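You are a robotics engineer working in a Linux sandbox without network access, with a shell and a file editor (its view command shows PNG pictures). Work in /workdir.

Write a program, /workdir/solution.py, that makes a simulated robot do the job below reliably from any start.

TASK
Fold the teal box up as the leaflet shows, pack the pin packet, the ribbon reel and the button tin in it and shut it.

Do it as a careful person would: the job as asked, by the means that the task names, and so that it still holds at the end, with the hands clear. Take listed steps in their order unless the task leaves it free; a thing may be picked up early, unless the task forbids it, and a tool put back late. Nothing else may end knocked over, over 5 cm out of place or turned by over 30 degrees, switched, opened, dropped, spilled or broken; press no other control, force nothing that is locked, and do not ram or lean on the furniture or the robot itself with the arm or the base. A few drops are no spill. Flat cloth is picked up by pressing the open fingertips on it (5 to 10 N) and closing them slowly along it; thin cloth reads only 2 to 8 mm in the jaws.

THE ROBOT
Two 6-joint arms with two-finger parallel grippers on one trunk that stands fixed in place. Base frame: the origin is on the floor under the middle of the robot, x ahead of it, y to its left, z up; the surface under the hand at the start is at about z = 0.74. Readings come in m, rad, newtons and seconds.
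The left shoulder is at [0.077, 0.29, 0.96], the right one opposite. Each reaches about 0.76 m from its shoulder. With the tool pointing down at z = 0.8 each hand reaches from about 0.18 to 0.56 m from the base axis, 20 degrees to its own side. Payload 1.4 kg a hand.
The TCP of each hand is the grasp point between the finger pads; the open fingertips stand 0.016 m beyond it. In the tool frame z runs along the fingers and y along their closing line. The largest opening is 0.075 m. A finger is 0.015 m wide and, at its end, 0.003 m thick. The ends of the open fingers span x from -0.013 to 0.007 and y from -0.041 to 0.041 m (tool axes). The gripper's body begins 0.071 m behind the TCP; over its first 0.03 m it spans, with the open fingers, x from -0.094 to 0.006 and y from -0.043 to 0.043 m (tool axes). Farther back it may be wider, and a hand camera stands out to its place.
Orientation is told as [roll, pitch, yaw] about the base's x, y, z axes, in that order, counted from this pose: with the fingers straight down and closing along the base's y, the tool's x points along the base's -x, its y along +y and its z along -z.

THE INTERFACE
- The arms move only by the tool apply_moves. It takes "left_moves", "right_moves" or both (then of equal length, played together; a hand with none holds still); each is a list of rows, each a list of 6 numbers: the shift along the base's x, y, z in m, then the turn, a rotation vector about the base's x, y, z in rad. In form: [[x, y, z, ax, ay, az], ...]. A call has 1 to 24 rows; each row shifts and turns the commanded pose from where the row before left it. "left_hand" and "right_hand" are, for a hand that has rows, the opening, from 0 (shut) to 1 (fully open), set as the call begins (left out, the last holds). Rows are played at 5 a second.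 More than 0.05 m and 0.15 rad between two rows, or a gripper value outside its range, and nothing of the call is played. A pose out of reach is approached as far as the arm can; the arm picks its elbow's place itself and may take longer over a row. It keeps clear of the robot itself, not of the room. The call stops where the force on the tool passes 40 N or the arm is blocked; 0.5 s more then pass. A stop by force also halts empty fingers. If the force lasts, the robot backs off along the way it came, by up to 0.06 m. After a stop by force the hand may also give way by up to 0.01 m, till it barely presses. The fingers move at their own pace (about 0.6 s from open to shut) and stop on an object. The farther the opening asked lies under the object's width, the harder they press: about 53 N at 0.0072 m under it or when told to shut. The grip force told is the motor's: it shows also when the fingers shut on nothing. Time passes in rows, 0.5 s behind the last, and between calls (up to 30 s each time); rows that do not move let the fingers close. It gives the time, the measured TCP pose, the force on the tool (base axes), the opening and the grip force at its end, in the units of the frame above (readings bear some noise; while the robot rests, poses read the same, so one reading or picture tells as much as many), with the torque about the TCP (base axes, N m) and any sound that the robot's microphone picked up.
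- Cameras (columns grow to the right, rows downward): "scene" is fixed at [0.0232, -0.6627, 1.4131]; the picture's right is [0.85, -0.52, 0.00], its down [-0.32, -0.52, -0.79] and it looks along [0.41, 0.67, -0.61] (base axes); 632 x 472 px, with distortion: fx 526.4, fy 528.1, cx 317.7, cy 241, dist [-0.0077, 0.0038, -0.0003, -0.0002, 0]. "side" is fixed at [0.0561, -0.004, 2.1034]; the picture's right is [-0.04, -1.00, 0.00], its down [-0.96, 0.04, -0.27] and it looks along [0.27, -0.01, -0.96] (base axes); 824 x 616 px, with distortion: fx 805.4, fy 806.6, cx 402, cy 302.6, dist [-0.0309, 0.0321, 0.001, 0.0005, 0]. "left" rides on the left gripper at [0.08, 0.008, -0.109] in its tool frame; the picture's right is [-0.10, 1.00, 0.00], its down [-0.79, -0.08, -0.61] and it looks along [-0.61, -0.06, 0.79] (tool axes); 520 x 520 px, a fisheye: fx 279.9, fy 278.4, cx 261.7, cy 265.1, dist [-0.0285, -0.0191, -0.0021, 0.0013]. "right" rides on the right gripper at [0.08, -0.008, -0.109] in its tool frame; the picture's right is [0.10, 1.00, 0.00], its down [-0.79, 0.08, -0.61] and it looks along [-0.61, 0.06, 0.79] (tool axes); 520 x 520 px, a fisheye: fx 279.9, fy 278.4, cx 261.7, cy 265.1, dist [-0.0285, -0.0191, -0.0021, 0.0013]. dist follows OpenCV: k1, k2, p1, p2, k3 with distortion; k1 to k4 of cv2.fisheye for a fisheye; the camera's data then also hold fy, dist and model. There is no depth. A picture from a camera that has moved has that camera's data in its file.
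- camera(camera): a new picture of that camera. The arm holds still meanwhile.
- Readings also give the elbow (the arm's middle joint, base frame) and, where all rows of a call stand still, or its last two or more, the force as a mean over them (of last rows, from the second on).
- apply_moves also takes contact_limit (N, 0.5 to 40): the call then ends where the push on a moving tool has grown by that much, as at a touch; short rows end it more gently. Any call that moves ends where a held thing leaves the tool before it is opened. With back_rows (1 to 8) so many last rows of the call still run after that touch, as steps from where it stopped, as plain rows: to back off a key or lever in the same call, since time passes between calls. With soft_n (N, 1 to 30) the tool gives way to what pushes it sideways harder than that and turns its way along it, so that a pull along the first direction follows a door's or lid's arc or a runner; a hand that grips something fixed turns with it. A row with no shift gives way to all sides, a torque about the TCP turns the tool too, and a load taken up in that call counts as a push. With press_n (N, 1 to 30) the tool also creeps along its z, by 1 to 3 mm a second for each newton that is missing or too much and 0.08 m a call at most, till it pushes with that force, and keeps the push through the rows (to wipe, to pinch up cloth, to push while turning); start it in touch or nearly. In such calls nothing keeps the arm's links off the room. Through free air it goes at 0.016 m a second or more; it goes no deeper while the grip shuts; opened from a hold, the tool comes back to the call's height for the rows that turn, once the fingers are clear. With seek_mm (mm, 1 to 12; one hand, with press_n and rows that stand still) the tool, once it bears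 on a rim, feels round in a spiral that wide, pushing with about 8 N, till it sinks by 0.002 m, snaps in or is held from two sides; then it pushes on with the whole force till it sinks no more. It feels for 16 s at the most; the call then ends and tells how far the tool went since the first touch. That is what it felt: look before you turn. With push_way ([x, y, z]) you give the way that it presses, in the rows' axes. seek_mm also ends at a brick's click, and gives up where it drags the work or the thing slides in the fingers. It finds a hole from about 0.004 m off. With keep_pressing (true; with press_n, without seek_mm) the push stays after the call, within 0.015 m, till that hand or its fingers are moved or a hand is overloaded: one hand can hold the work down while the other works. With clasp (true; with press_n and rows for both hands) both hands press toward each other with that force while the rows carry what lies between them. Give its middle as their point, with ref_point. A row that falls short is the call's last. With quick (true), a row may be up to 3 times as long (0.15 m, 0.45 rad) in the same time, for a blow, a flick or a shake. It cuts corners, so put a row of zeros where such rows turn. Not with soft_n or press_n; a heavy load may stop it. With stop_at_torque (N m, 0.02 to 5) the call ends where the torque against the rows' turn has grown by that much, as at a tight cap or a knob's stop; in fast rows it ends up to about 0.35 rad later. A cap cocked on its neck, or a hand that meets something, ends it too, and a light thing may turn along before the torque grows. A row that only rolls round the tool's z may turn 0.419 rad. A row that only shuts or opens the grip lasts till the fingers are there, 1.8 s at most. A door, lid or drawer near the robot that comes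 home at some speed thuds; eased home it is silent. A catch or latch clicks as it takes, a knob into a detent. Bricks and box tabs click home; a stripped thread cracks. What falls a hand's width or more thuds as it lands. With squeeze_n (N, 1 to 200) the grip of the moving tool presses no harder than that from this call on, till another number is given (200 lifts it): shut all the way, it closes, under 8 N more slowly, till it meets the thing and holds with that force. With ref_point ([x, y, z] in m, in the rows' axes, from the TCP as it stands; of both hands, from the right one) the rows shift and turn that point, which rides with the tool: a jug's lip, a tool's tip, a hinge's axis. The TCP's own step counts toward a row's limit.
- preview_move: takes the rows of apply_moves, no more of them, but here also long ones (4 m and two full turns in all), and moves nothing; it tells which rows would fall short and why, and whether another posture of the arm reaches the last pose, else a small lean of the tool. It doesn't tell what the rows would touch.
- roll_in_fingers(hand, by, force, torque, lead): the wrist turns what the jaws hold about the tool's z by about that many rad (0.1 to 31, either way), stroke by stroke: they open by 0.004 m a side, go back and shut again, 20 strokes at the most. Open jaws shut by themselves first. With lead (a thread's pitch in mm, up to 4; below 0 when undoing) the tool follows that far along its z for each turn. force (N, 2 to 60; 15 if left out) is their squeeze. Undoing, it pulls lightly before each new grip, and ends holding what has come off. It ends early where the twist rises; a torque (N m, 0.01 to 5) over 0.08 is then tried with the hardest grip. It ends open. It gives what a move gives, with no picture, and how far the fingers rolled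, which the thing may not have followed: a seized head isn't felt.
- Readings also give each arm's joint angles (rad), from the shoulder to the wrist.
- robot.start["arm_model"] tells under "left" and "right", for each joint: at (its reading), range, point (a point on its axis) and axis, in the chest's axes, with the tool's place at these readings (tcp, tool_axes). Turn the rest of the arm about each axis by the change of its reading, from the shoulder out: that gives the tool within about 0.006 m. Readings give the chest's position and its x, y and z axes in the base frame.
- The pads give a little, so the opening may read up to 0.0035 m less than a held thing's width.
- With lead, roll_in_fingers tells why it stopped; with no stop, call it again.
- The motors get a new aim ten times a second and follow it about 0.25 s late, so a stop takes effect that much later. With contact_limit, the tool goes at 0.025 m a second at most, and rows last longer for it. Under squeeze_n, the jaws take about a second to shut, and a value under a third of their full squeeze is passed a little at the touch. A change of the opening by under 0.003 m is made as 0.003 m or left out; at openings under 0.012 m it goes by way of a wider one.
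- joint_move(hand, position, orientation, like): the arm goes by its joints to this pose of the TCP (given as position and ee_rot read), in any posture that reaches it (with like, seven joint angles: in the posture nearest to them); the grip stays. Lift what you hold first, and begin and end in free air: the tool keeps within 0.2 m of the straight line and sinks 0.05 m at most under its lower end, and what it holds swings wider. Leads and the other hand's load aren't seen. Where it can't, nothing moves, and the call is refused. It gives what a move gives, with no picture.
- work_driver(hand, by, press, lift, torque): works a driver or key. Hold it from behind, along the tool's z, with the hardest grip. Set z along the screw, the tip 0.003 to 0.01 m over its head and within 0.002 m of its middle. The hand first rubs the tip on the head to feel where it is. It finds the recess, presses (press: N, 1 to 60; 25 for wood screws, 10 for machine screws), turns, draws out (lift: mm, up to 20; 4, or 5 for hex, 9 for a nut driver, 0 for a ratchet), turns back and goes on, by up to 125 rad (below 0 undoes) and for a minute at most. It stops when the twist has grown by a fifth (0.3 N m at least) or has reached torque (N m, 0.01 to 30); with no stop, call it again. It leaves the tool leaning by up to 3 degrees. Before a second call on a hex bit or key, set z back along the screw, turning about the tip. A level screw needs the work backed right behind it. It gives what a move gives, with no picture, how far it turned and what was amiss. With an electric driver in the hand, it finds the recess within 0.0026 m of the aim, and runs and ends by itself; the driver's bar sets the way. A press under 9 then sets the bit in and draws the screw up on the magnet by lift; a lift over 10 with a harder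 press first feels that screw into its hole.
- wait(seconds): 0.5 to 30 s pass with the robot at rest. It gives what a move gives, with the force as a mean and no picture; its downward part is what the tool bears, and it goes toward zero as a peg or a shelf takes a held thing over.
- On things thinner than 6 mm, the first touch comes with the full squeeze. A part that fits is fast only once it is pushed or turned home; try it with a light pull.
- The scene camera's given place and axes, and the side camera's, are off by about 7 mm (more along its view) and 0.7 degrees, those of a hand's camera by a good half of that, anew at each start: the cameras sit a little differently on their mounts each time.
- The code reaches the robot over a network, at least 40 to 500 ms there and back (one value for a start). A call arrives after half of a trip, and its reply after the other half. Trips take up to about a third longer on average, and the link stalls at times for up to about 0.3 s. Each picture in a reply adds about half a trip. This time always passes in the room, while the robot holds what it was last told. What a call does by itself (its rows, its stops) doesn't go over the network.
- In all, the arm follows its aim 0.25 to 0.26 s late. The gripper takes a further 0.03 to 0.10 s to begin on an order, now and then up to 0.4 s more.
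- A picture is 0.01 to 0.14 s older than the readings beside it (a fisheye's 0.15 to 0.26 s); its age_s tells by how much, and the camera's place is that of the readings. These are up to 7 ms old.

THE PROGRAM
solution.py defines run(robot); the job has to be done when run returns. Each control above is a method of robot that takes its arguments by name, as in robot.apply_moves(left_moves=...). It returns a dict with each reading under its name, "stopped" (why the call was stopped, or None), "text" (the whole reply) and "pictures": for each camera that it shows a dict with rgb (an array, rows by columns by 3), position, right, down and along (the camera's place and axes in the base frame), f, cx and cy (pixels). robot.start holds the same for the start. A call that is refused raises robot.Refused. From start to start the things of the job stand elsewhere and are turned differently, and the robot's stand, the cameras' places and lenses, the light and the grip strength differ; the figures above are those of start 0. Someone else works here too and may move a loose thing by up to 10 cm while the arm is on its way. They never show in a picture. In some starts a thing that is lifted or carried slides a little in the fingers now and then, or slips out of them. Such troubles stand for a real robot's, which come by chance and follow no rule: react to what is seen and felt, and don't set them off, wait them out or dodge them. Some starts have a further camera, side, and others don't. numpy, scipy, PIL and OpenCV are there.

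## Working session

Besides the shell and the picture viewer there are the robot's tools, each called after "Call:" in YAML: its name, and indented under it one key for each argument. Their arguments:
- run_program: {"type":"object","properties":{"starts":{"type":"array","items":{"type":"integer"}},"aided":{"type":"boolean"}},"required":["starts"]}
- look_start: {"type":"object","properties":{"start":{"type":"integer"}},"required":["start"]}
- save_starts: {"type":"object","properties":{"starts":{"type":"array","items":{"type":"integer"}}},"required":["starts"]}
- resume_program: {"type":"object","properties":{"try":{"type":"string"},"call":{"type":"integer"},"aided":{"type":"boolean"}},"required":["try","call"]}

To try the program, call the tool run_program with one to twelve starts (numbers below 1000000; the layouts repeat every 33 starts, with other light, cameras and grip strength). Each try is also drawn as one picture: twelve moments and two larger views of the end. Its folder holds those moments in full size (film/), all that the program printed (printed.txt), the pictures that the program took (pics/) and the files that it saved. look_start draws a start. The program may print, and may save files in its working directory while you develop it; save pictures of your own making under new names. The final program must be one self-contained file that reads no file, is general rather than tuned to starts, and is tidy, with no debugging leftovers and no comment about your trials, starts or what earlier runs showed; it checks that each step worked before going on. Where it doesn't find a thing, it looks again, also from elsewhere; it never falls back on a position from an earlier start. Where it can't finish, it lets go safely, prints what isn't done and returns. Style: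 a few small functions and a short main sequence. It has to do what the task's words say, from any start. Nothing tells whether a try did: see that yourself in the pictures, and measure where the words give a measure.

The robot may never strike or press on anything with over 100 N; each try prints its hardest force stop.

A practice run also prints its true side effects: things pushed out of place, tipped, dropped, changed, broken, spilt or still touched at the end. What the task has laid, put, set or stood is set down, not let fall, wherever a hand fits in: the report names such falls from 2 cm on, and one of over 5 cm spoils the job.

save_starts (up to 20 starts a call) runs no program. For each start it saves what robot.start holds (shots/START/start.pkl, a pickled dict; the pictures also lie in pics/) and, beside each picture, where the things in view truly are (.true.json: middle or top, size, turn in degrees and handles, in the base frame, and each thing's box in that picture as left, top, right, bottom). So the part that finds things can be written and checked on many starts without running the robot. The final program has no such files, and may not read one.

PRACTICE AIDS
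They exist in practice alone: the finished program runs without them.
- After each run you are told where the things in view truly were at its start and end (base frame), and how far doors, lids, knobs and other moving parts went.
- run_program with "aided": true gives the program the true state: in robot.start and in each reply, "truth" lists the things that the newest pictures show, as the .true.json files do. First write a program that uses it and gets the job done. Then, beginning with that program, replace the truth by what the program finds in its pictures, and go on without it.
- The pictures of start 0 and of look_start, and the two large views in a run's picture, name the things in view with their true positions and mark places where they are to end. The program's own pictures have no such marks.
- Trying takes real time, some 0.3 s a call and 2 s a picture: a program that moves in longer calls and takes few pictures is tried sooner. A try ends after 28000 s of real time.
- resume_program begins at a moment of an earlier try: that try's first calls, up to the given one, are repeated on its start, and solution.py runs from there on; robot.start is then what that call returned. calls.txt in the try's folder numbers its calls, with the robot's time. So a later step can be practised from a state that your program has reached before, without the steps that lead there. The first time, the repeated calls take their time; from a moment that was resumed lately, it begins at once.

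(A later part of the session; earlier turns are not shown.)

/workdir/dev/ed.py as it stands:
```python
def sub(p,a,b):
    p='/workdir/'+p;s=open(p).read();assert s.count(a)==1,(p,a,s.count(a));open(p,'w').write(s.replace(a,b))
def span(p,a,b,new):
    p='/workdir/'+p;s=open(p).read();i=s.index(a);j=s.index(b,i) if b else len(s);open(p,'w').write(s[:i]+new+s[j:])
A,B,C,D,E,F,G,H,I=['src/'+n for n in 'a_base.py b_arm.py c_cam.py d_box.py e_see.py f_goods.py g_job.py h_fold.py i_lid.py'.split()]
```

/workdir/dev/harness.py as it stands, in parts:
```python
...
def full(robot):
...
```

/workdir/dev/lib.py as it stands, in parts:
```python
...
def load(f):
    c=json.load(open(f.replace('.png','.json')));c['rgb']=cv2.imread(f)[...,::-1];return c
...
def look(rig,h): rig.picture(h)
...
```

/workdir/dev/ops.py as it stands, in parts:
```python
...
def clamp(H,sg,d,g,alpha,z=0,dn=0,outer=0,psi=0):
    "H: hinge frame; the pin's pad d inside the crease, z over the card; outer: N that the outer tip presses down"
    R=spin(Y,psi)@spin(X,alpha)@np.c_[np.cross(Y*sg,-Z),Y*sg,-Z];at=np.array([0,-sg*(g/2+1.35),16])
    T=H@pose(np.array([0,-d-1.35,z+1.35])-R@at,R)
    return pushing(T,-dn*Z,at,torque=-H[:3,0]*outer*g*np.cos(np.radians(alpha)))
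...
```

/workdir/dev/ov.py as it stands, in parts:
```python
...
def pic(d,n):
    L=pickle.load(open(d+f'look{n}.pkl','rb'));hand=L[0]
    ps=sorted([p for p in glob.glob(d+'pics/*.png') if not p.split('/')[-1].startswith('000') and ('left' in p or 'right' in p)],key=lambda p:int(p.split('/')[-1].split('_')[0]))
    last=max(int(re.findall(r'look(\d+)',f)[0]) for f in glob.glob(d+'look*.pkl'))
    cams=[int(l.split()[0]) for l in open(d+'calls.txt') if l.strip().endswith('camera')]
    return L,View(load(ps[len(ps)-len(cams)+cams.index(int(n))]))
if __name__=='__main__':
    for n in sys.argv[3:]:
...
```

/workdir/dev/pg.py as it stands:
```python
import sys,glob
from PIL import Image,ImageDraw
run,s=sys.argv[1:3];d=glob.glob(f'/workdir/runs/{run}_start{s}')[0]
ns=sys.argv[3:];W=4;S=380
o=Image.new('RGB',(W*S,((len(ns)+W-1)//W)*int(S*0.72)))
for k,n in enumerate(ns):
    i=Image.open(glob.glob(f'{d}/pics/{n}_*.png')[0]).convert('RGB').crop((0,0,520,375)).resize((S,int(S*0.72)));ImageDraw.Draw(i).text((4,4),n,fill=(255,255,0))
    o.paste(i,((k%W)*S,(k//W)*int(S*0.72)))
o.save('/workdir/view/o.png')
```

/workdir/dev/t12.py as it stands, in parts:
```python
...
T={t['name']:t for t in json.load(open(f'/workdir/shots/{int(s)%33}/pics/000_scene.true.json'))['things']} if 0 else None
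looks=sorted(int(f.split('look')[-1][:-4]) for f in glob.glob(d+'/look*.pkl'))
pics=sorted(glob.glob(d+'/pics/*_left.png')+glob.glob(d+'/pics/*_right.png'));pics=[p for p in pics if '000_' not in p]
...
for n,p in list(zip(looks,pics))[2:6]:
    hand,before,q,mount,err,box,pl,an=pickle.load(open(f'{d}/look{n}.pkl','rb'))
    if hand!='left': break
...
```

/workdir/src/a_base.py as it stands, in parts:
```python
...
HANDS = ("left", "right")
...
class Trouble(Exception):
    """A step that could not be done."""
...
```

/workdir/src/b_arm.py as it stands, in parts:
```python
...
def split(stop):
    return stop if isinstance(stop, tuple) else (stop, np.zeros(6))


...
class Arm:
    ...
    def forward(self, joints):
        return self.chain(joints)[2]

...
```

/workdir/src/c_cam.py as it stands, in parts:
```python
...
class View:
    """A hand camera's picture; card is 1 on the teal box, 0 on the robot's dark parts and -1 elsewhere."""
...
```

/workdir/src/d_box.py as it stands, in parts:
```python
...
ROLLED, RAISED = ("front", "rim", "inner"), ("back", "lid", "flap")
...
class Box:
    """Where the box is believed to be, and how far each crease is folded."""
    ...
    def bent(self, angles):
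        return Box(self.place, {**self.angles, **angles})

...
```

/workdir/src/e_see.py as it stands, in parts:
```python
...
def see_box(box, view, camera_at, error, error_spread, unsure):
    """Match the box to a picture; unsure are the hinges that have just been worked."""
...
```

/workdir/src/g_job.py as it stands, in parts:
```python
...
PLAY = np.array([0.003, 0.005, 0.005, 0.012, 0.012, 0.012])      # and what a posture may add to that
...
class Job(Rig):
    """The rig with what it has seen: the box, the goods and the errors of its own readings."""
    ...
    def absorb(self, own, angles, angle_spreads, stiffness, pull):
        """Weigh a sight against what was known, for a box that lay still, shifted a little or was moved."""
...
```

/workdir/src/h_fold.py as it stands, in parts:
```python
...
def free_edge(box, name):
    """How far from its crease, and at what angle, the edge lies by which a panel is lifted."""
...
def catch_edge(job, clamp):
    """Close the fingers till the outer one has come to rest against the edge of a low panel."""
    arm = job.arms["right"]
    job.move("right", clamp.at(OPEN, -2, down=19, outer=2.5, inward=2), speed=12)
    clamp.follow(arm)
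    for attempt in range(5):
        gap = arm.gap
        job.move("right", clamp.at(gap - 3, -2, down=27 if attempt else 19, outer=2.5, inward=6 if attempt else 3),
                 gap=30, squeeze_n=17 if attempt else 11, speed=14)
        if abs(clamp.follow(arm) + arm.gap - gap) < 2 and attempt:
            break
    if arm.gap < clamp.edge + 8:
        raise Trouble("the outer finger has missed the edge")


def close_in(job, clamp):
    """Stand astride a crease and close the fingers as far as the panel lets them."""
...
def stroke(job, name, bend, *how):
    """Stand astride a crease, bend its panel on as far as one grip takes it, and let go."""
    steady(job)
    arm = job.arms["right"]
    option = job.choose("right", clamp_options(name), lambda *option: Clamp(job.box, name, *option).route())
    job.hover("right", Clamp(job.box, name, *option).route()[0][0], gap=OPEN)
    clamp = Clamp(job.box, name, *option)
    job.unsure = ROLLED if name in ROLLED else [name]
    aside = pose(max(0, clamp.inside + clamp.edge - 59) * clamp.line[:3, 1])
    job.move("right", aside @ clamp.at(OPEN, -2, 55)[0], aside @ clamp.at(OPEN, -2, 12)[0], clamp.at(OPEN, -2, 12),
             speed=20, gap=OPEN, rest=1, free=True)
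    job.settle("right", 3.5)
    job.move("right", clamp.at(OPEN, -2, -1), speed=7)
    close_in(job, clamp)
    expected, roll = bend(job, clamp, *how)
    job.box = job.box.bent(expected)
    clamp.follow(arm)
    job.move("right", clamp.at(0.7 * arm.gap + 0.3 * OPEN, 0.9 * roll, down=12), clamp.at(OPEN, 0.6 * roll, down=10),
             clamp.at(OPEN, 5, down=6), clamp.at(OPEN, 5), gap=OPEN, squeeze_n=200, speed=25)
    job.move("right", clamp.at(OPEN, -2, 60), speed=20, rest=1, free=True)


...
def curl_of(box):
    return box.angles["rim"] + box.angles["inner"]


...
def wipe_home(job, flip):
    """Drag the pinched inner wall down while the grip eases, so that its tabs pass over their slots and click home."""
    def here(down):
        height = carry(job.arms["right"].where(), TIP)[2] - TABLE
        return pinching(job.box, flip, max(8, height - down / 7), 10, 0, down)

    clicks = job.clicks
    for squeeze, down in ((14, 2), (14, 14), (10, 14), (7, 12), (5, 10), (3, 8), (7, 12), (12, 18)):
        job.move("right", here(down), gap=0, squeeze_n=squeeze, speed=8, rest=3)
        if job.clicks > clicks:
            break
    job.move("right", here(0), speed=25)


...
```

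```bash
cd /workdir; for r in 087_start143 092_start229; do awk '/^mark fold_ears/{on=1} /roll_front/{on=0} on' runs/$r/log.txt | grep -a -E '^L|TROUBLE|catch_edge|lift_|erect|close_in' | sed -E 's/ (LS|RS|LF|RF|LB|RB|Fl)-?[0-9]+(\/[0-9]+)?//g; s/\. +/ /g; s/\.\]/]/g; s/\[ +/[/g; s/ \[[34][0-9][0-9] -3[0-9][0-9] -[0-9]+\]//; s/ r tip/ /; s/ off/ /; s/ d\[.*\]//' | cut -c1-110 | sed -n '9,44p'; echo; done; python3 dev/pg.py 091 229 233 244 258 274 287 297 306 319
```

```text
  m244 catch_edge [-15 -130 -0] [1 -0 -2] g67 f[1 -5 23] In17
  m245 lift_edge [-16 -118 13] [-0 3 -6] g56 f[-0 -6 25] Rim13 In59
L248 t527 r s0.67 Rim11 In13 | In13/26 Rim11/2
  m253 catch_edge [-20 -132 -1] [-4 1 -3] g75 f[0 -2 19] Rim2 In26
  m254 catch_edge [-19 -127 -0] [-3 3 -2] g66 f[-1 -3 17] Rim2 In31
  m255 catch_edge [-19 -121 -1] [-3 4 -2] g55 f[0 -6 20] Rim6 In47
  m256 catch_edge [-19 -116 -1] [-3 4 -3] g44 f[-0 -6 24] Rim12 In57
  m257 catch_edge [-19 -110 -0] [-3 4 -3] g33 f[-0 -7 23] Rim15 In69
  m258 catch_edge [-19 -108 -0] [-3 -0 -3] g32 f[2 -8 23] Rim17 In72
  TROUBLE the outer finger has missed the edge
L262 t551 r s0.78 F4 Rim11 In13 | In13/35 Rim11/4
  m268 catch_edge [-19 -130 4] [-3 2 -1] g75 f[-1 -1 19] Rim4 In34
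  m269 catch_edge [-19 -125 4] [-3 4 -1] g66 f[2 -4 19] Rim4 In37
  m270 catch_edge [-19 -118 3] [-3 6 -1] g51 f[0 -7 23] Rim8 In55
  m271 catch_edge [-19 -112 3] [-3 5 -1] g40 f[-0 -8 24] Rim12 In66
  m272 catch_edge [-19 -109 3] [-3 1 -1] g35 f[-1 -10 25] Rim16 In72
  m273 catch_edge [-19 -108 4] [-3 -1 -0] g35 f[1 -11 24] Rim19 In70
  TROUBLE the outer finger has missed the edge
L277 t573 r s0.73 F13 Rim8 In9 | In9/37 F13/0
  m281 close_in [-16 -130 -4] [-0 -1 -5] g75 f[2 -0 11] Rim5 In37
  m282 close_in [-17 -119 -5] [-1 2 -6] g56 f[-0 -4 19] Rim10 In57
  m283 lift_front [-18 -102 2] [-2 -4 -4] g34 f[0 -8 26] F17 Rim100 In41
L287 t604 r s0.73 F6 Rim45 In48 | In48/36 Rim45/61
  m291 close_in [-19 -95 -1] [-3 -0 -2] g75 f[1 -2 13] F3 Rim61 In36
  m292 close_in [-19 -89 -1] [-3 -1 -3] g63 f[1 -4 20] F2 Rim86 In36
  m293 lift_front [-20 -80 12] [-4 -2 -3] g56 f[-1 -7 27] F46 Rim79 In36
L297 t635 r s0.78 F23 Rim44 In48 | In48/33 Rim44/61 F23/20
  m301 close_in [-17 -92 -1] [-1 -2 -2] g75 f[0 2 12] F20 Rim61 In33
  m302 close_in [-17 -85 -1] [-1 -2 -2] g64 f[0 -5 19] F20 Rim66 In33
  m303 lift_front [-18 -80 9] [-2 -5 -3] g50 f[0 -6 24] F56 Rim67 In33
L307 t659 r s0.75 F31 Rim43 In49 | In49/33 Rim43/62 F31/27
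L309 t668 r s0.84 F31 Rim43 In48 | In48/33 Rim43/62 F31/27

  m197 catch_edge [-18 -132 -1] [-2 -2 -3] g61 f[0 -8 22] Rim4 In13
  m198 lift_edge [-18 -123 13] [-2 3 -5] g52 f[-4 -7 28] Rim18 In46
L201 t441 r s0.80 In10 | In10/19 Rim0/5
  m205 catch_edge [-19 -133 -0] [-3 2 -2] g75 f[-0 -1 22] Rim5 In19
  m206 catch_edge [-17 -130 1] [-1 2 -1] g66 f[1 -3 14] Rim6 In22
  m207 catch_edge [-18 -127 -0] [-2 1 -2] g58 f[1 -7 24] Rim10 In30
  m208 catch_edge [-18 -121 -0] [-2 5 -2] g45 f[0 -5 23] Rim17 In44
  m209 catch_edge [-19 -114 -0] [-3 5 -3] g34 f[1 -8 23] Rim21 In55
  m210 catch_edge [-19 -112 -0] [-3 0 -3] g31 f[1 -8 22] Rim22 In59
  TROUBLE the outer finger has missed the edge
L214 t459 r s0.81 F4 Rim11 In13 | In13/27 F4/1
  TROUBLE the fingertips have not come down as they should
L222 t472 r s0.80 F3 Rim6 In10 | In10/27
  m227 catch_edge [-19 -132 4] [-3 2 -1] g75 f[-1 -3 20] Rim8 In27
  m228 catch_edge [-19 -122 4] [-3 8 -0] g57 f[2 -4 16] Rim12 In39
  m229 catch_edge [-19 -112 3] [-3 9 -1] g40 f[0 -7 25] Rim20 In57
  m230 catch_edge [-20 -108 3] [-4 3 -1] g32 f[-0 -8 25] Rim27 In63
  m231 catch_edge [-20 -107 4] [-4 -1 -0] g32 f[-1 -9 26] Rim32 In60
  TROUBLE the outer finger has missed the edge
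L235 t491 r s0.70 F22 | In-0/30 Rim-1/12 F22/1
  m238 close_in [-17 -127 -6] [-1 2 -7] g75 f[2 -2 13] Rim11 In30
  m239 close_in [-17 -117 -6] [-1 5 -8] g52 f[1 -5 17] Rim21 In53
  m240 lift_front [-17 -105 2] [-1 -8 -4] g38 f[-1 -9 25] F18 Rim90 In31
L244 t516 r s0.72 F33 Rim20 In24 | In24/31 Rim20/54 F33/3
  m248 close_in [-18 -96 -1] [-2 -1 -3] g75 f[2 1 16] F3 Rim54 In31
  m249 close_in [-18 -89 -2] [-2 -1 -3] g64 f[0 -4 20] F2 Rim82 In31
  m250 lift_front [-18 -82 8] [-2 -5 -1] g60 f[-1 -8 27] F32 Rim81 In31
L254 t540 r s0.81 F22 Rim33 In41 | In41/31 Rim33/54 F22/12
  m257 close_in [-18 -92 -1] [-2 0 -3] g75 f[1 -1 17] F12 Rim54 In31
  m258 close_in [-18 -86 -1] [-2 -2 -3] g65 f[1 -4 21] F12 Rim76 In31
  m259 lift_front [-18 -79 10] [-2 -3 -2] g56 f[-1 -8 25] F50 Rim68 In31
L263 t559 r s0.83 F25 Rim38 In43 | In43/31 Rim38/54
  m266 close_in [-18 -88 -1] [-2 2 -2] g75 f[1 -1 15] F21 Rim54 In31
  m267 close_in [-17 -81 -1] [-1 2 -3] g58 f[1 -3 19] F35 Rim56 In31
  m268 lift_front [-18 -71 7] [-2 4 -5] g45 f[-1 -5 27] F77 Rim54 In31
L272 t582 r s0.81 F43 Rim39 In44 | In44/30 Rim39/54
```

View /workdir/view/o.png

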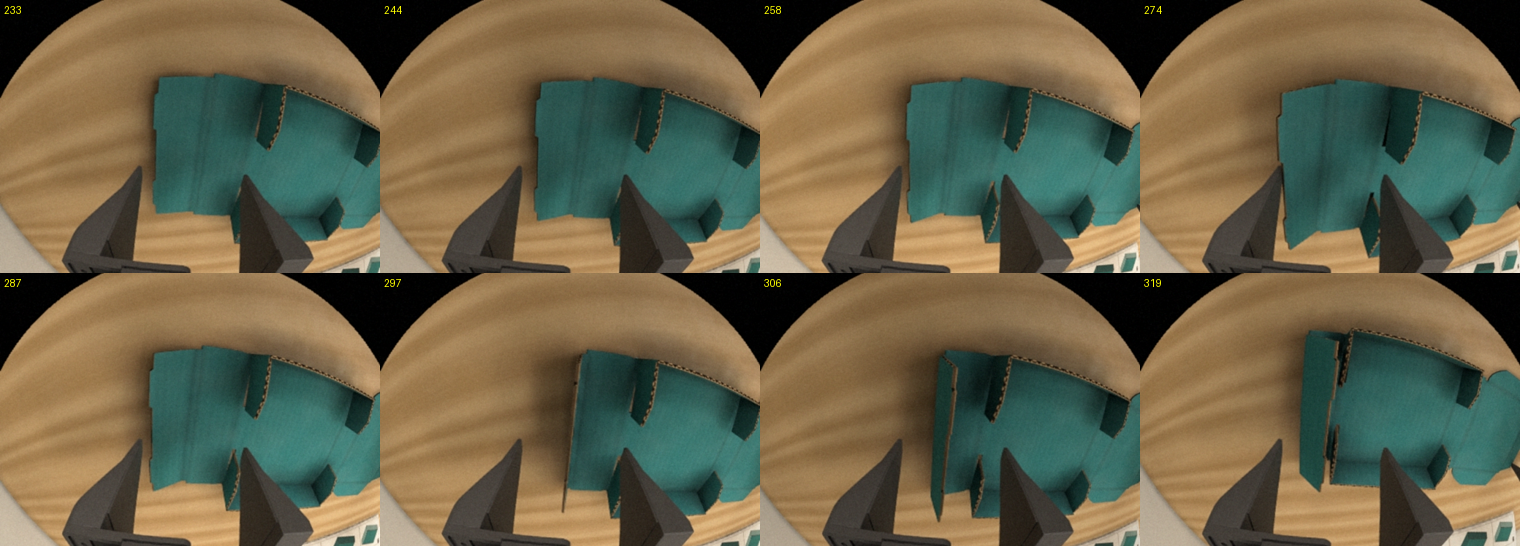

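```bash
cd /workdir; grep -n "def see_box" -A48 src/e_see.py; for r in 087 090 092; do for d in runs/${r}_start*; do echo -n "${d#*start}: "; awk '/^mark fold_ears/{on=1} /lift_front/{on=0} on' $d/log.txt | grep -a -E '^L|TROUBLE|erect' | python3 -c "
import sys,re
o=[];e=0
for l in sys.stdin:
    if 'TROUBLE' in l: o.append('!'+l.split()[-1]);continue
    if 'erect' in l:
        if not e: o.append('ER')
        e=1;continue
    e=0;a=dict(re.findall(r' (F|Rim|In)(-?\d+)',l.split('|')[0]));o.append('/'.join(a.get(k,'0') for k in('F','Rim','In')))
print(*o)"; done; done
```

```text
201:def see_box(box, view, camera_at, error, error_spread, unsure):
202-    """Match the box to a picture; unsure are the hinges that have just been worked."""
203-    ignored = [name for name in HINGES if set(lineage(name)) & set(unsure)]
204-    prior, spreads = state_of(error, box), np.r_[error_spread, 30, 30, 10, [0] * len(HINGES)]
205-    state = fit_state(prior, prior, spreads, view, camera_at, (24, 14, 8, 5, 3), ignored)[0]
206-    agreed, refuted = agreement(box_of(state), view, camera_at(state[:6])).sum(1)
207-    if agreed > 0.6 * refuted:
208-        state[9:] = prior[9:] = state_of(error, review_folds(box_of(state), view, camera_at(state[:6]), unsure))[9:]
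209-    spreads[9:] = [6 if name in unsure else 2.5 * (abs(angle) > 4) for name, angle in zip(HINGES, state[9:])]
210-    state, stiffness, pull = fit_state(state, prior, spreads, view, camera_at, (5, 3, 2, 2))
211-    agreed, refuted = agreement(box_of(state), view, camera_at(state[:6])).sum(1)
212-    return agreed / (agreed + refuted + 15), prior[9:], spreads[9:], stiffness, pull
133: 0/0/0 0/6/8 0/11/13 !edge 0/17/21 ER 2/38/44 2/38/45
137: 0/0/0 2/3/7 2/2/17 0/2/27 ER 0/37/43 0/37/43
139: 0/0/0 2/3/7 0/8/9 2/0/23 0/16/20 ER 20/31/35 2/38/45
140: 0/0/0 0/7/8 0/2/24 0/0/26 !edge 2/3/29 ER 15/30/36 7/36/42
141: 0/0/0 0/3/8 0/7/7 0/6/7 0/0/21 !edge 0/16/20 ER 0/38/43 0/38/44
142: 0/0/0 0/3/8 0/3/20 0/3/25 !edge 2/16/20 ER 0/42/38
143: 0/0/0 0/6/8 0/11/13 !edge 4/11/13 !edge 13/8/9
145: 0/0/0 3/2/7 2/2/17 2/2/28 ER 0/35/43 0/34/42
146: 0/0/0 0/6/7 0/2/22 0/2/24 !edge 2/3/37 ER 3/42/46
147: 0/0/0 2/4/5 3/2/17 3/0/23 !edge 3/2/30 ER 4/38/44 4/38/45 !one 0/38/47
151: 0/0/0 0/7/7 0/3/24 0/15/17 ER 2/37/43 2/37/43
157: 0/0/0 3/2/7 3/0/15 0/0/31 ER 0/35/42
150: 0/0/0 3/4/4 2/2/19 2/3/26 ER 0/33/41 0/33/41
154: 0/0/0 0/2/12 0/3/24 0/14/17 ER 0/41/46 0/41/46
168: 0/0/0 2/3/7 2/0/20 !edge 2/2/35 ER 12/33/41
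169: 0/0/0 2/3/8 2/0/20 0/3/27 ER 3/38/43 3/38/44
171: 0/0/0 2/3/7 3/2/17 2/0/23 2/3/30 ER 0/38/44 0/37/44
182: 0/0/0 3/4/5 3/2/17 2/4/27 ER 2/41/46 2/42/46
185: 0/0/0 0/0/15 0/2/25 !edge 0/18/23 ER 3/41/46 3/42/47
188: 0/0/0 2/2/8 0/0/15 0/9/11 !edge 0/4/36 ER -2/34/41
189: 0/0/0 0/5/7 0/3/22 !edge 5/3/27 ER 4/38/44 4/39/45
191: 0/0/0 2/2/7 2/4/19 0/2/25 !edge 3/15/19 ER 2/42/47 2/42/47
227: 0/0/0 2/2/7 2/8/8 2/2/24 0/13/15 ER 12/9/62 4/37/44
229: 0/0/0 0/6/7 0/0/10 !edge 4/11/13 !should 3/6/10 !edge 22/0/0
237: 0/0/0 2/4/5 2/9/11 0/0/23 !edge 2/3/39 ER 4/47/52
238: 0/0/0 0/6/8 0/0/20 0/0/31 ER 0/38/44 0/38/44
239: 0/0/0 0/2/14 0/3/25 !edge 0/5/35 ER -2/34/41
240: 0/0/0 0/6/7 0/2/12 0/9/11 !edge 0/14/17 ER 0/35/42
241: 0/0/0 3/4/5 3/8/9 0/9/11 !edge 0/10/12 !edge 3/2/27 ER 15/31/37 8/37/43
242: 0/0/0 0/0/9 0/7/8 0/2/24 !edge 3/2/28 ER 0/32/40
```

```bash
cd /workdir/dev; cat > e_96.py <<'EOF'
from ed import *
sub(H,'''    job.unsure = ROLLED if name in ROLLED else [name]
''','''    job.unsure = ROLLED[ROLLED.index(name):] if name in ROLLED else [name]
''')
EOF
PYTHONPATH=. python3 e_96.py; cat > rimlook.py <<'EOF'
from lib import *
import sys
from multiprocessing import Pool
def one(d):
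    looks=sorted(int(re.findall(r'look(\d+)',f)[0]) for f in glob.glob(d+'/look*.pkl'))
    pics=sorted((f for f in glob.glob(d+'/pics/*.png') if not os.path.basename(f).startswith('000')),key=lambda f:int(os.path.basename(f).split('_')[0]))
    out=[];prev=None
    for n,p in zip(looks,pics):
        hand,(box,unsure,bias,doubt),q,mount,err,after,pl,an=pickle.load(open(f'{d}/look{n}.pkl','rb'))
        if 'rim' not in unsure: continue
        if box.angles['front']>11 and prev and prev>60: break
        job=pickle.load(open(f'{d}/job{n}.pkl','rb'))[0];arm=job['arms'][hand]
        own=np.arange(6)+6*HANDS.index(hand);spread=np.sqrt(np.diag(doubt)[own]+PLAY**2)
        s,angles,*_=r=see_box(box.bent({'front':0.}),View(load(p)),lambda e:arm.forward(q+e)@mount,bias[own],spread,('rim','inner'))
        j=Job.__new__(Job);j.box,j.bias,j.doubt=box.bent({'front':0.}),bias,doubt;j.absorb(own,*r[1:]);b=j.box
        t=Box(box.place).bent({k:an.get(k,0) for k in ROLLED});prev=curl_of(t)
        out.append(f"[{after.angles['front']:.0f}/{free_edge(after,'rim')[1]:.0f}→{free_edge(b,'rim')[1]:.0f} c{curl_of(b):.0f}|{free_edge(t,'rim')[1]:.0f} c{prev:.0f}]")
        if prev>60: break
    return d.split('start')[1]+' '+' '.join(out)
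if __name__=='__main__':
    for l in Pool(4).map(one,sorted(sum((glob.glob(f'/workdir/runs/{r}_start*') for r in sys.argv[1:]),[]))): print(l)
EOF
nproc; time python3 rimlook.py 087 090 092
```

```text
2
133 [0/13→14 c17|15 c17] [0/22→24 c28|25 c28] [0/35→35 c38|36 c40] [2/76→78 c84|79 c84]
137 [2/9→14 c16|14 c16] [2/17→22 c25|22 c25] [1/26→28 c32|28 c32] [1/75→76 c82|77 c81]
139 [2/9→15 c17|14 c16] [1/15→24 c27|23 c26] [2/20→27 c31|27 c31] [-1/33→31 c36|31 c36] [20/61→80 c85|80 c85]
140 [-0/14→15 c17|15 c17] [0/23→24 c28|25 c28] [0/24→30 c35|30 c35] [2/28→31 c35|32 c37] [15/61→79 c85|79 c85]
141 [1/9→13 c16|13 c15] [1/13→19 c22|18 c21] [1/12→23 c27|23 c27] [1/18→26 c30|27 c30] [1/34→28 c31|35 c39] [1/75→77 c82|77 c82]
142 [1/10→13 c16|13 c15] [1/20→23 c26|23 c26] [1/24→27 c31|27 c32] [2/33→34 c38|37 c42] [1/74→75 c81|75 c81]
143 [0/13→14 c17|14 c16] [0/22→24 c27|24 c28] [4/22→25 c27|34 c38] [13/16→17 c18|37 c42] [6/36→16 c17|50 c97]
145 [3/8→14 c16|13 c16] [2/17→21 c25|22 c25] [2/26→28 c33|29 c34] [0/71→71 c76|72 c77]
146 [1/12→14 c16|14 c16] [0/21→23 c26|23 c27] [1/23→29 c33|30 c34] [2/35→36 c41|37 c42] [3/32→78 c83|41 c91]
147 [2/8→15 c17|15 c17] [3/16→23 c27|23 c26] [3/21→29 c33|30 c34] [3/28→25 c29|34 c38] [4/76→80 c86|81 c86]
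151 [0/13→14 c17|14 c16] [1/23→24 c28|24 c28] [0/30→31 c36|31 c36] [2/74→76 c82|76 c82]
157 [3/9→17 c20|15 c18] [3/15→20 c23|24 c27] [1/27→23 c27|30 c35] [-0/71→71 c76|71 c76]
150 [3/8→15 c17|14 c16] [2/19→23 c27|23 c27] [2/25→30 c34|29 c34] [-0/69→69 c74|70 c74]
154 [1/13→14 c17|14 c17] [0/23→24 c28|26 c30] [-0/29→33 c38|34 c39] [1/32→75 c80|38 c89]
168 [2/9→14 c17|14 c16] [2/18→23 c27|23 c27] [2/32→28 c31|34 c39] [12/69→76 c81|38 c87]
169 [2/9→15 c18|15 c17] [2/19→24 c27|24 c28] [1/26→28 c32|28 c32] [3/75→79 c84|79 c84]
171 [2/9→15 c17|15 c17] [3/16→23 c27|23 c26] [2/21→29 c33|29 c33] [2/29→31 c36|32 c37] [1/75→76 c81|76 c82]
182 [3/8→16 c19|16 c18] [3/17→24 c28|25 c29] [2/27→30 c34|32 c36] [2/32→76 c81|43 c89]
185 [0/14→15 c17|15 c17] [1/24→25 c29|26 c30] [0/37→36 c41|38 c43] [3/32→77 c83|42 c91]
188 [2/9→15 c18|14 c17] [1/13→23 c27|23 c27] [1/19→26 c30|28 c32] [1/35→18 c19|37 c42] [-2/69→75 c80|67 c72]
189 [1/11→13 c15|12 c14] [1/21→24 c27|24 c27] [5/26→24 c27|34 c39] [4/77→81 c86|81 c86]
191 [2/9→14 c17|14 c16] [2/20→24 c28|24 c27] [1/23→29 c34|30 c34] [3/31→32 c36|37 c42] [2/33→77 c83|42 c91]
227 [2/8→12 c14|12 c14] [2/15→21 c24|21 c24] [2/23→26 c29|26 c30] [1/26→31 c35|31 c35] [12/63→78 c83|78 c83]
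229 [-0/13→13 c16|13 c15] [1/9→21 c25|21 c24] [4/22→9 c11|31 c35] [3/15→18 c19|31 c35] [22/-1→12 c14|38 c43] [33/40→-1 c-2|80 c84]
237 [2/8→14 c17|15 c17] [2/19→22 c26|22 c26] [1/21→28 c32|29 c33] [2/37→21 c24|39 c44] [4/38→80 c85|51 c102]
238 [0/13→14 c17|14 c16] [1/17→25 c28|25 c29] [1/26→28 c32|28 c33] [1/76→77 c82|77 c82]
239 [0/14→15 c17|14 c17] [0/24→25 c29|25 c29] [1/35→32 c36|37 c42] [-2/69→68 c73|67 c72]
240 [-0/12→12 c14|12 c14] [1/12→19 c23|19 c22] [1/19→25 c28|25 c28] [1/29→28 c30|33 c37] [-0/71→71 c76|71 c76]
241 [3/9→14 c16|13 c15] [3/15→22 c25|22 c25] [1/18→29 c33|29 c33] [1/21→21 c23|30 c34] [3/26→26 c29|34 c38] [15/64→75 c80|39 c88]
242 [0/8→9 c11|9 c10] [0/14→18 c22|18 c21] [0/22→23 c27|24 c28] [3/26→22 c26|32 c37] [-1/66→69 c74|66 c71]
real	1m58.617s
user	3m5.481s
sys	0m2.034s
```

```bash
cd /workdir/dev; cat > e_97.py <<'EOF'
from ed import *
sub(H,'''    """Close the fingers till the outer one has come to rest against the edge of a low panel."""''',
'''    """Close the fingers till the outer one rests against the edge of a low panel; an inner wall may rise before it."""''')
sub(H,'''    if arm.gap < clamp.edge + 8:
        raise Trouble("the outer finger has missed the edge")
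''','''    if arm.gap < clamp.edge + 8:
        if clamp.name != "rim" or clamp.angle < 12:
            raise Trouble("the outer finger has missed the edge")
        clamp.angle = 60
''')
sub(H,'''in ((14, 2), (14, 14), (10, 14),''','''in ((50, 0), (14, 14), (10, 14),''')
EOF
PYTHONPATH=. python3 e_97.py; cat > stub3.py <<'EOF'
import sys;sys.path.insert(0,'/workdir/dev')
from harness import *
def run(robot):
    for k in list(STEPS)[4:]: del STEPS[k]
    full(robot)
EOF
cp stub3.py ../solution.py; python3 -c "import harness"
```

```text
(no output)
```

Call:
run_program:
  starts: [139,145,146,147,151,168,171,182,143,237,238,229]
  aided: true

```text
start 139: the program ran to its end; ended at 662 s after 318 calls; force stops 0; side effects: none; picture: runs/097_start139/film.png
truly, at the start (base frame, m): teal box middle [0.491, -0.204, 0.741], turned -110.0 degrees; pin packet middle [0.489, 0.179, 0.756], turned 88.0 degrees; teal box inside top [0.492, -0.204, 0.743], turned -110.0 degrees; ribbon reel middle [0.565, 0.177, 0.756], turned -95.0 degrees; button tin middle [0.64, 0.162, 0.756], turned 77.0 degrees; teal box inner wall middle [0.352, -0.152, 0.741], turned to 0.0 degrees (shut 90.0, open 0.0); teal box wall top middle [0.375, -0.161, 0.741], turned to -0.0 degrees (shut 90.0, open 0.0); teal box front wall middle [0.399, -0.17, 0.741], turned to -0.0 degrees (shut 90.0, open 0.0); teal box right front ear middle [0.361, -0.266, 0.741], turned to -0.0 degrees (shut 90.0, open 0.0); teal box left front ear middle [0.433, -0.072, 0.741], turned to -0.0 degrees (shut 90.0, open 0.0); teal box right side middle [0.455, -0.301, 0.741], turned to 0.0 degrees (shut 90.0, open 0.0); teal box left side middle [0.527, -0.107, 0.741], turned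 to 0.0 degrees (shut 90.0, open 0.0); teal box back wall middle [0.583, -0.238, 0.741], turned to -0.0 degrees (shut 90.0, open 0.0); teal box right back ear middle [0.547, -0.334, 0.741], turned to 0.0 degrees (shut 90.0, open 0.0); yellow t-shirt middle [0.641, 0.407, 0.772], its own corners (two of the hem, then the upper outer ends) [[0.637, 0.486, 0.741], [0.645, 0.414, 0.741], [0.543, 0.358, 0.741], [0.718, 0.462, 0.741]], the middle of its top edge [0.618, 0.323, 0.745], 20% lying open; teal box left back ear middle [0.618, -0.141, 0.741], turned to 0.0 degrees (shut 90.0, open 0.0)
truly, at the end (base frame, m): teal box middle [0.376, -0.346, 0.742], turned -19.0 degrees; pin packet middle [0.489, 0.179, 0.756], turned 88.0 degrees; teal box inside top [0.377, -0.345, 0.743], turned -19.0 degrees; ribbon reel middle [0.565, 0.177, 0.756], turned -95.0 degrees; button tin middle [0.64, 0.162, 0.756], turned 77.0 degrees; teal box wall top middle [0.352, -0.416, 0.785], turned to 80.2 degrees (shut 90.0, open 0.0); teal box left front ear middle [0.3, -0.397, 0.764], turned to 89.5 degrees (shut 90.0, open 0.0); teal box front wall middle [0.351, -0.419, 0.763], turned to 89.4 degrees (shut 90.0, open 0.0); teal box inner wall middle [0.353, -0.412, 0.764], turned to 98.7 degrees (shut 90.0, open 0.0); teal box left side middle [0.299, -0.319, 0.763], turned to 88.6 degrees (shut 90.0, open 0.0); teal box right front ear middle [0.404, -0.434, 0.764], turned to 89.5 degrees (shut 90.0, open 0.0); teal box left back ear middle [0.346, -0.259, 0.763], turned to 91.3 degrees (shut 90.0, open 0.0); teal box right side middle [0.454, -0.373, 0.763], turned to 88.6 degrees (shut 90.0, open 0.0); teal box right back ear middle [0.455, -0.295, 0.763], turned to 87.2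 degrees (shut 90.0, open 0.0); teal box back wall middle [0.409, -0.253, 0.742], turned to -0.0 degrees (shut 90.0, open 0.0); teal box left lid wing middle [0.352, -0.132, 0.742], turned to 0.2 degrees (shut 90.0, open 0.0)
truly, parts that move: teal box inner wall turns from 90 (shut) to 0 (open) degrees: 0 at the start, -0.1 to 110.5 on the way, 98.7 at the end; teal box wall top turns from 90 (shut) to 0 (open) degrees: -0 at the start, -0 to 88 on the way, 80.2 at the end; teal box front wall turns from 90 (shut) to 0 (open) degrees: -0 at the start, -0 to 90.9 on the way, 89.4 at the end; teal box right front ear turns from 90 (shut) to 0 (open) degrees: -0 at the start, -11 to 152 on the way, 89.5 at the end; teal box left front ear turns from 90 (shut) to 0 (open) degrees: -0 at the start, -27.3 to 155.3 on the way, 89.5 at the end; teal box right side turns from 90 (shut) to 0 (open) degrees: 0 at the start, 0 to 141.5 on the way, 88.6 at the end; teal box left side turns from 90 (shut) to 0 (open) degrees: 0 at the start, 0 to 145.8 on the way, 88.6 at the end; teal box back wall turns from 90 (shut) to 0 (open) degrees: -0 at the start, -0.2 to 0.6 on the way, -0 at the end
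t662 F89 Rim80 In98 LS89 LF88 LB91 RS90 RF91 RB88

start 145: the program ran to its end; ended at 1812 s after 980 calls; force stops 0; side effects: none; picture: runs/097_start145/film.png
truly, at the start (base frame, m): teal box middle [0.429, -0.197, 0.741], turned -156.0 degrees; pin packet middle [0.287, 0.175, 0.756], turned 57.0 degrees; teal box inside top [0.43, -0.199, 0.743], turned -156.0 degrees; ribbon reel middle [0.351, 0.135, 0.756], turned -126.0 degrees; button tin middle [0.407, 0.084, 0.756], turned 46.0 degrees; goods tray middle [0.348, 0.131, 0.745], turned 54.0 degrees; teal box inner wall middle [0.37, -0.062, 0.741], turned to 0.0 degrees (shut 90.0, open 0.0); teal box right front ear middle [0.295, -0.147, 0.741], turned to -0.0 degrees (shut 90.0, open 0.0); teal box right side middle [0.335, -0.239, 0.741], turned to 0.0 degrees (shut 90.0, open 0.0); teal box wall top middle [0.38, -0.084, 0.741], turned to -0.0 degrees (shut 90.0, open 0.0); teal box front wall middle [0.39, -0.107, 0.741], turned to -0.0 degrees (shut 90.0, open 0.0); teal box left front ear middle [0.483, -0.064, 0.741], turned to -0.0 degrees (shut 90.0, open 0.0); teal box right back ear middle [0.375, -0.328, 0.741], turned to 0.0 degrees (shut 90.0, open 0.0); teal box back wall middle [0.469, -0.287, 0.741], turned to -0.0 degrees (shut 90.0, open 0.0); teal box left side middle [0.524, -0.155, 0.741], turned to 0.0 degrees (shut 90.0, open 0.0); teal box right lid wing middle [0.422, -0.412, 0.741], turned to 0.0 degrees (shut 90.0, open 0.0)
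truly, at the end (base frame, m): teal box middle [0.4, -0.333, 0.741], turned -14.0 degrees; pin packet middle [0.287, 0.175, 0.756], turned 57.0 degrees; teal box inside top [0.401, -0.331, 0.743], turned -14.0 degrees; ribbon reel middle [0.351, 0.135, 0.756], turned -126.0 degrees; button tin middle [0.407, 0.084, 0.756], turned 46.0 degrees; teal box left front ear middle [0.329, -0.391, 0.764], turned to 89.0 degrees (shut 90.0, open 0.0); teal box inner wall middle [0.38, -0.414, 0.79], turned to 72.8 degrees (shut 90.0, open 0.0); teal box wall top middle [0.375, -0.433, 0.779], turned to 34.0 degrees (shut 90.0, open 0.0); teal box left side middle [0.32, -0.313, 0.763], turned to 87.6 degrees (shut 90.0, open 0.0); teal box front wall middle [0.378, -0.42, 0.759], turned to 52.5 degrees (shut 90.0, open 0.0); teal box right front ear middle [0.437, -0.419, 0.766], turned to 88.1 degrees (shut 90.0, open 0.0); teal box left back ear middle [0.362, -0.248, 0.764], turned to 90.4 degrees (shut 90.0, open 0.0); teal box right side middle [0.481, -0.353, 0.763], turned to 83.9 degrees (shut 90.0, open 0.0); teal box right back ear middle [0.477, -0.273, 0.765], turned to 82.6 degrees (shut 90.0, open 0.0); teal box back wall middle [0.424, -0.238, 0.742], turned to 0.1 degrees (shut 90.0, open 0.0); yellow t-shirt middle [0.541, 0.407, 0.772], its own corners (two of the hem, then the upper outer ends) [[0.537, 0.486, 0.741], [0.545, 0.414, 0.741], [0.443, 0.358, 0.741], [0.618, 0.462, 0.741]], the middle of its top edge [0.518, 0.323, 0.745], 20% lying open
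truly, parts that move: teal box inner wall turns from 90 (shut) to 0 (open) degrees: 0 at the start, 0 to 124.4 on the way, 72.8 at the end; teal box right front ear turns from 90 (shut) to 0 (open) degrees: -0 at the start, -13.2 to 150.5 on the way, 88.1 at the end; teal box right side turns from 90 (shut) to 0 (open) degrees: 0 at the start, 0 to 140.7 on the way, 83.9 at the end; teal box wall top turns from 90 (shut) to 0 (open) degrees: -0 at the start, -0 to 60.8 on the way, 34 at the end; teal box front wall turns from 90 (shut) to 0 (open) degrees: -0 at the start, -0.1 to 90.8 on the way, 52.5 at the end; teal box left front ear turns from 90 (shut) to 0 (open) degrees: -0 at the start, -28.3 to 155.9 on the way, 89 at the end; teal box right back ear turns from 90 (shut) to 0 (open) degrees: 0 at the start, -13.2 to 142.9 on the way, 82.6 at the end; teal box back wall turns from 90 (shut) to 0 (open) degrees: -0 at the start, -2.1 to 0.3 on the way, 0.1 at the end
FAILED fold_front
t1812 F52 Rim51 In56 LS89 LF98 LB89 RS83 RF90 RB84

start 146: the program ran to its end; ended at 695 s after 312 calls; force stops 0; side effects: none; picture: runs/097_start146/film.png
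truly, at the start (base frame, m): teal box middle [0.461, -0.164, 0.741], turned -135.0 degrees; pin packet middle [0.5, 0.211, 0.756], turned -47.0 degrees; teal box inside top [0.462, -0.165, 0.743], turned -135.0 degrees; ribbon reel middle [0.446, 0.159, 0.756], turned 130.0 degrees; button tin middle [0.382, 0.118, 0.756], turned -58.0 degrees; teal box right front ear middle [0.317, -0.165, 0.741], turned to -0.0 degrees (shut 90.0, open 0.0); teal box wall top middle [0.374, -0.077, 0.741], turned to -0.0 degrees (shut 90.0, open 0.0); teal box inner wall middle [0.357, -0.059, 0.741], turned to 0.0 degrees (shut 90.0, open 0.0); teal box front wall middle [0.392, -0.094, 0.741], turned to -0.0 degrees (shut 90.0, open 0.0); goods tray middle [0.443, 0.163, 0.745], turned -50.0 degrees; teal box right side middle [0.388, -0.237, 0.741], turned to 0.0 degrees (shut 90.0, open 0.0); teal box left front ear middle [0.463, -0.02, 0.741], turned to -0.0 degrees (shut 90.0, open 0.0); teal box left side middle [0.534, -0.091, 0.741], turned to 0.0 degrees (shut 90.0, open 0.0); teal box right back ear middle [0.457, -0.306, 0.741], turned to 0.0 degrees (shut 90.0, open 0.0); teal box back wall middle [0.53, -0.234, 0.741], turned to -0.0 degrees (shut 90.0, open 0.0); teal box left back ear middle [0.603, -0.161, 0.741], turned to 0.0 degrees (shut 90.0, open 0.0)
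truly, at the end (base frame, m): teal box middle [0.398, -0.355, 0.741], turned -15.0 degrees; pin packet middle [0.5, 0.211, 0.756], turned -47.0 degrees; teal box inside top [0.399, -0.354, 0.743], turned -15.0 degrees; ribbon reel middle [0.446, 0.159, 0.756], turned 130.0 degrees; button tin middle [0.382, 0.118, 0.756], turned -58.0 degrees; teal box left front ear middle [0.326, -0.411, 0.764], turned to 89.5 degrees (shut 90.0, open 0.0); teal box wall top middle [0.378, -0.426, 0.785], turned to 84.5 degrees (shut 90.0, open 0.0); teal box left side middle [0.319, -0.333, 0.763], turned to 88.8 degrees (shut 90.0, open 0.0); teal box front wall middle [0.378, -0.429, 0.763], turned to 89.3 degrees (shut 90.0, open 0.0); teal box inner wall middle [0.379, -0.422, 0.764], turned to 94.5 degrees (shut 90.0, open 0.0); teal box right front ear middle [0.431, -0.441, 0.764], turned to 89.5 degrees (shut 90.0, open 0.0); teal box left back ear middle [0.362, -0.27, 0.763], turned to 91.1 degrees (shut 90.0, open 0.0); teal box right side middle [0.477, -0.377, 0.763], turned to 88.8 degrees (shut 90.0, open 0.0); teal box right back ear middle [0.474, -0.298, 0.763], turned to 84.9 degrees (shut 90.0, open 0.0); teal box back wall middle [0.424, -0.26, 0.742], turned to 0.2 degrees (shut 90.0, open 0.0); teal box left lid wing middle [0.36, -0.143, 0.742], turned to 0.1 degrees (shut 90.0, open 0.0)
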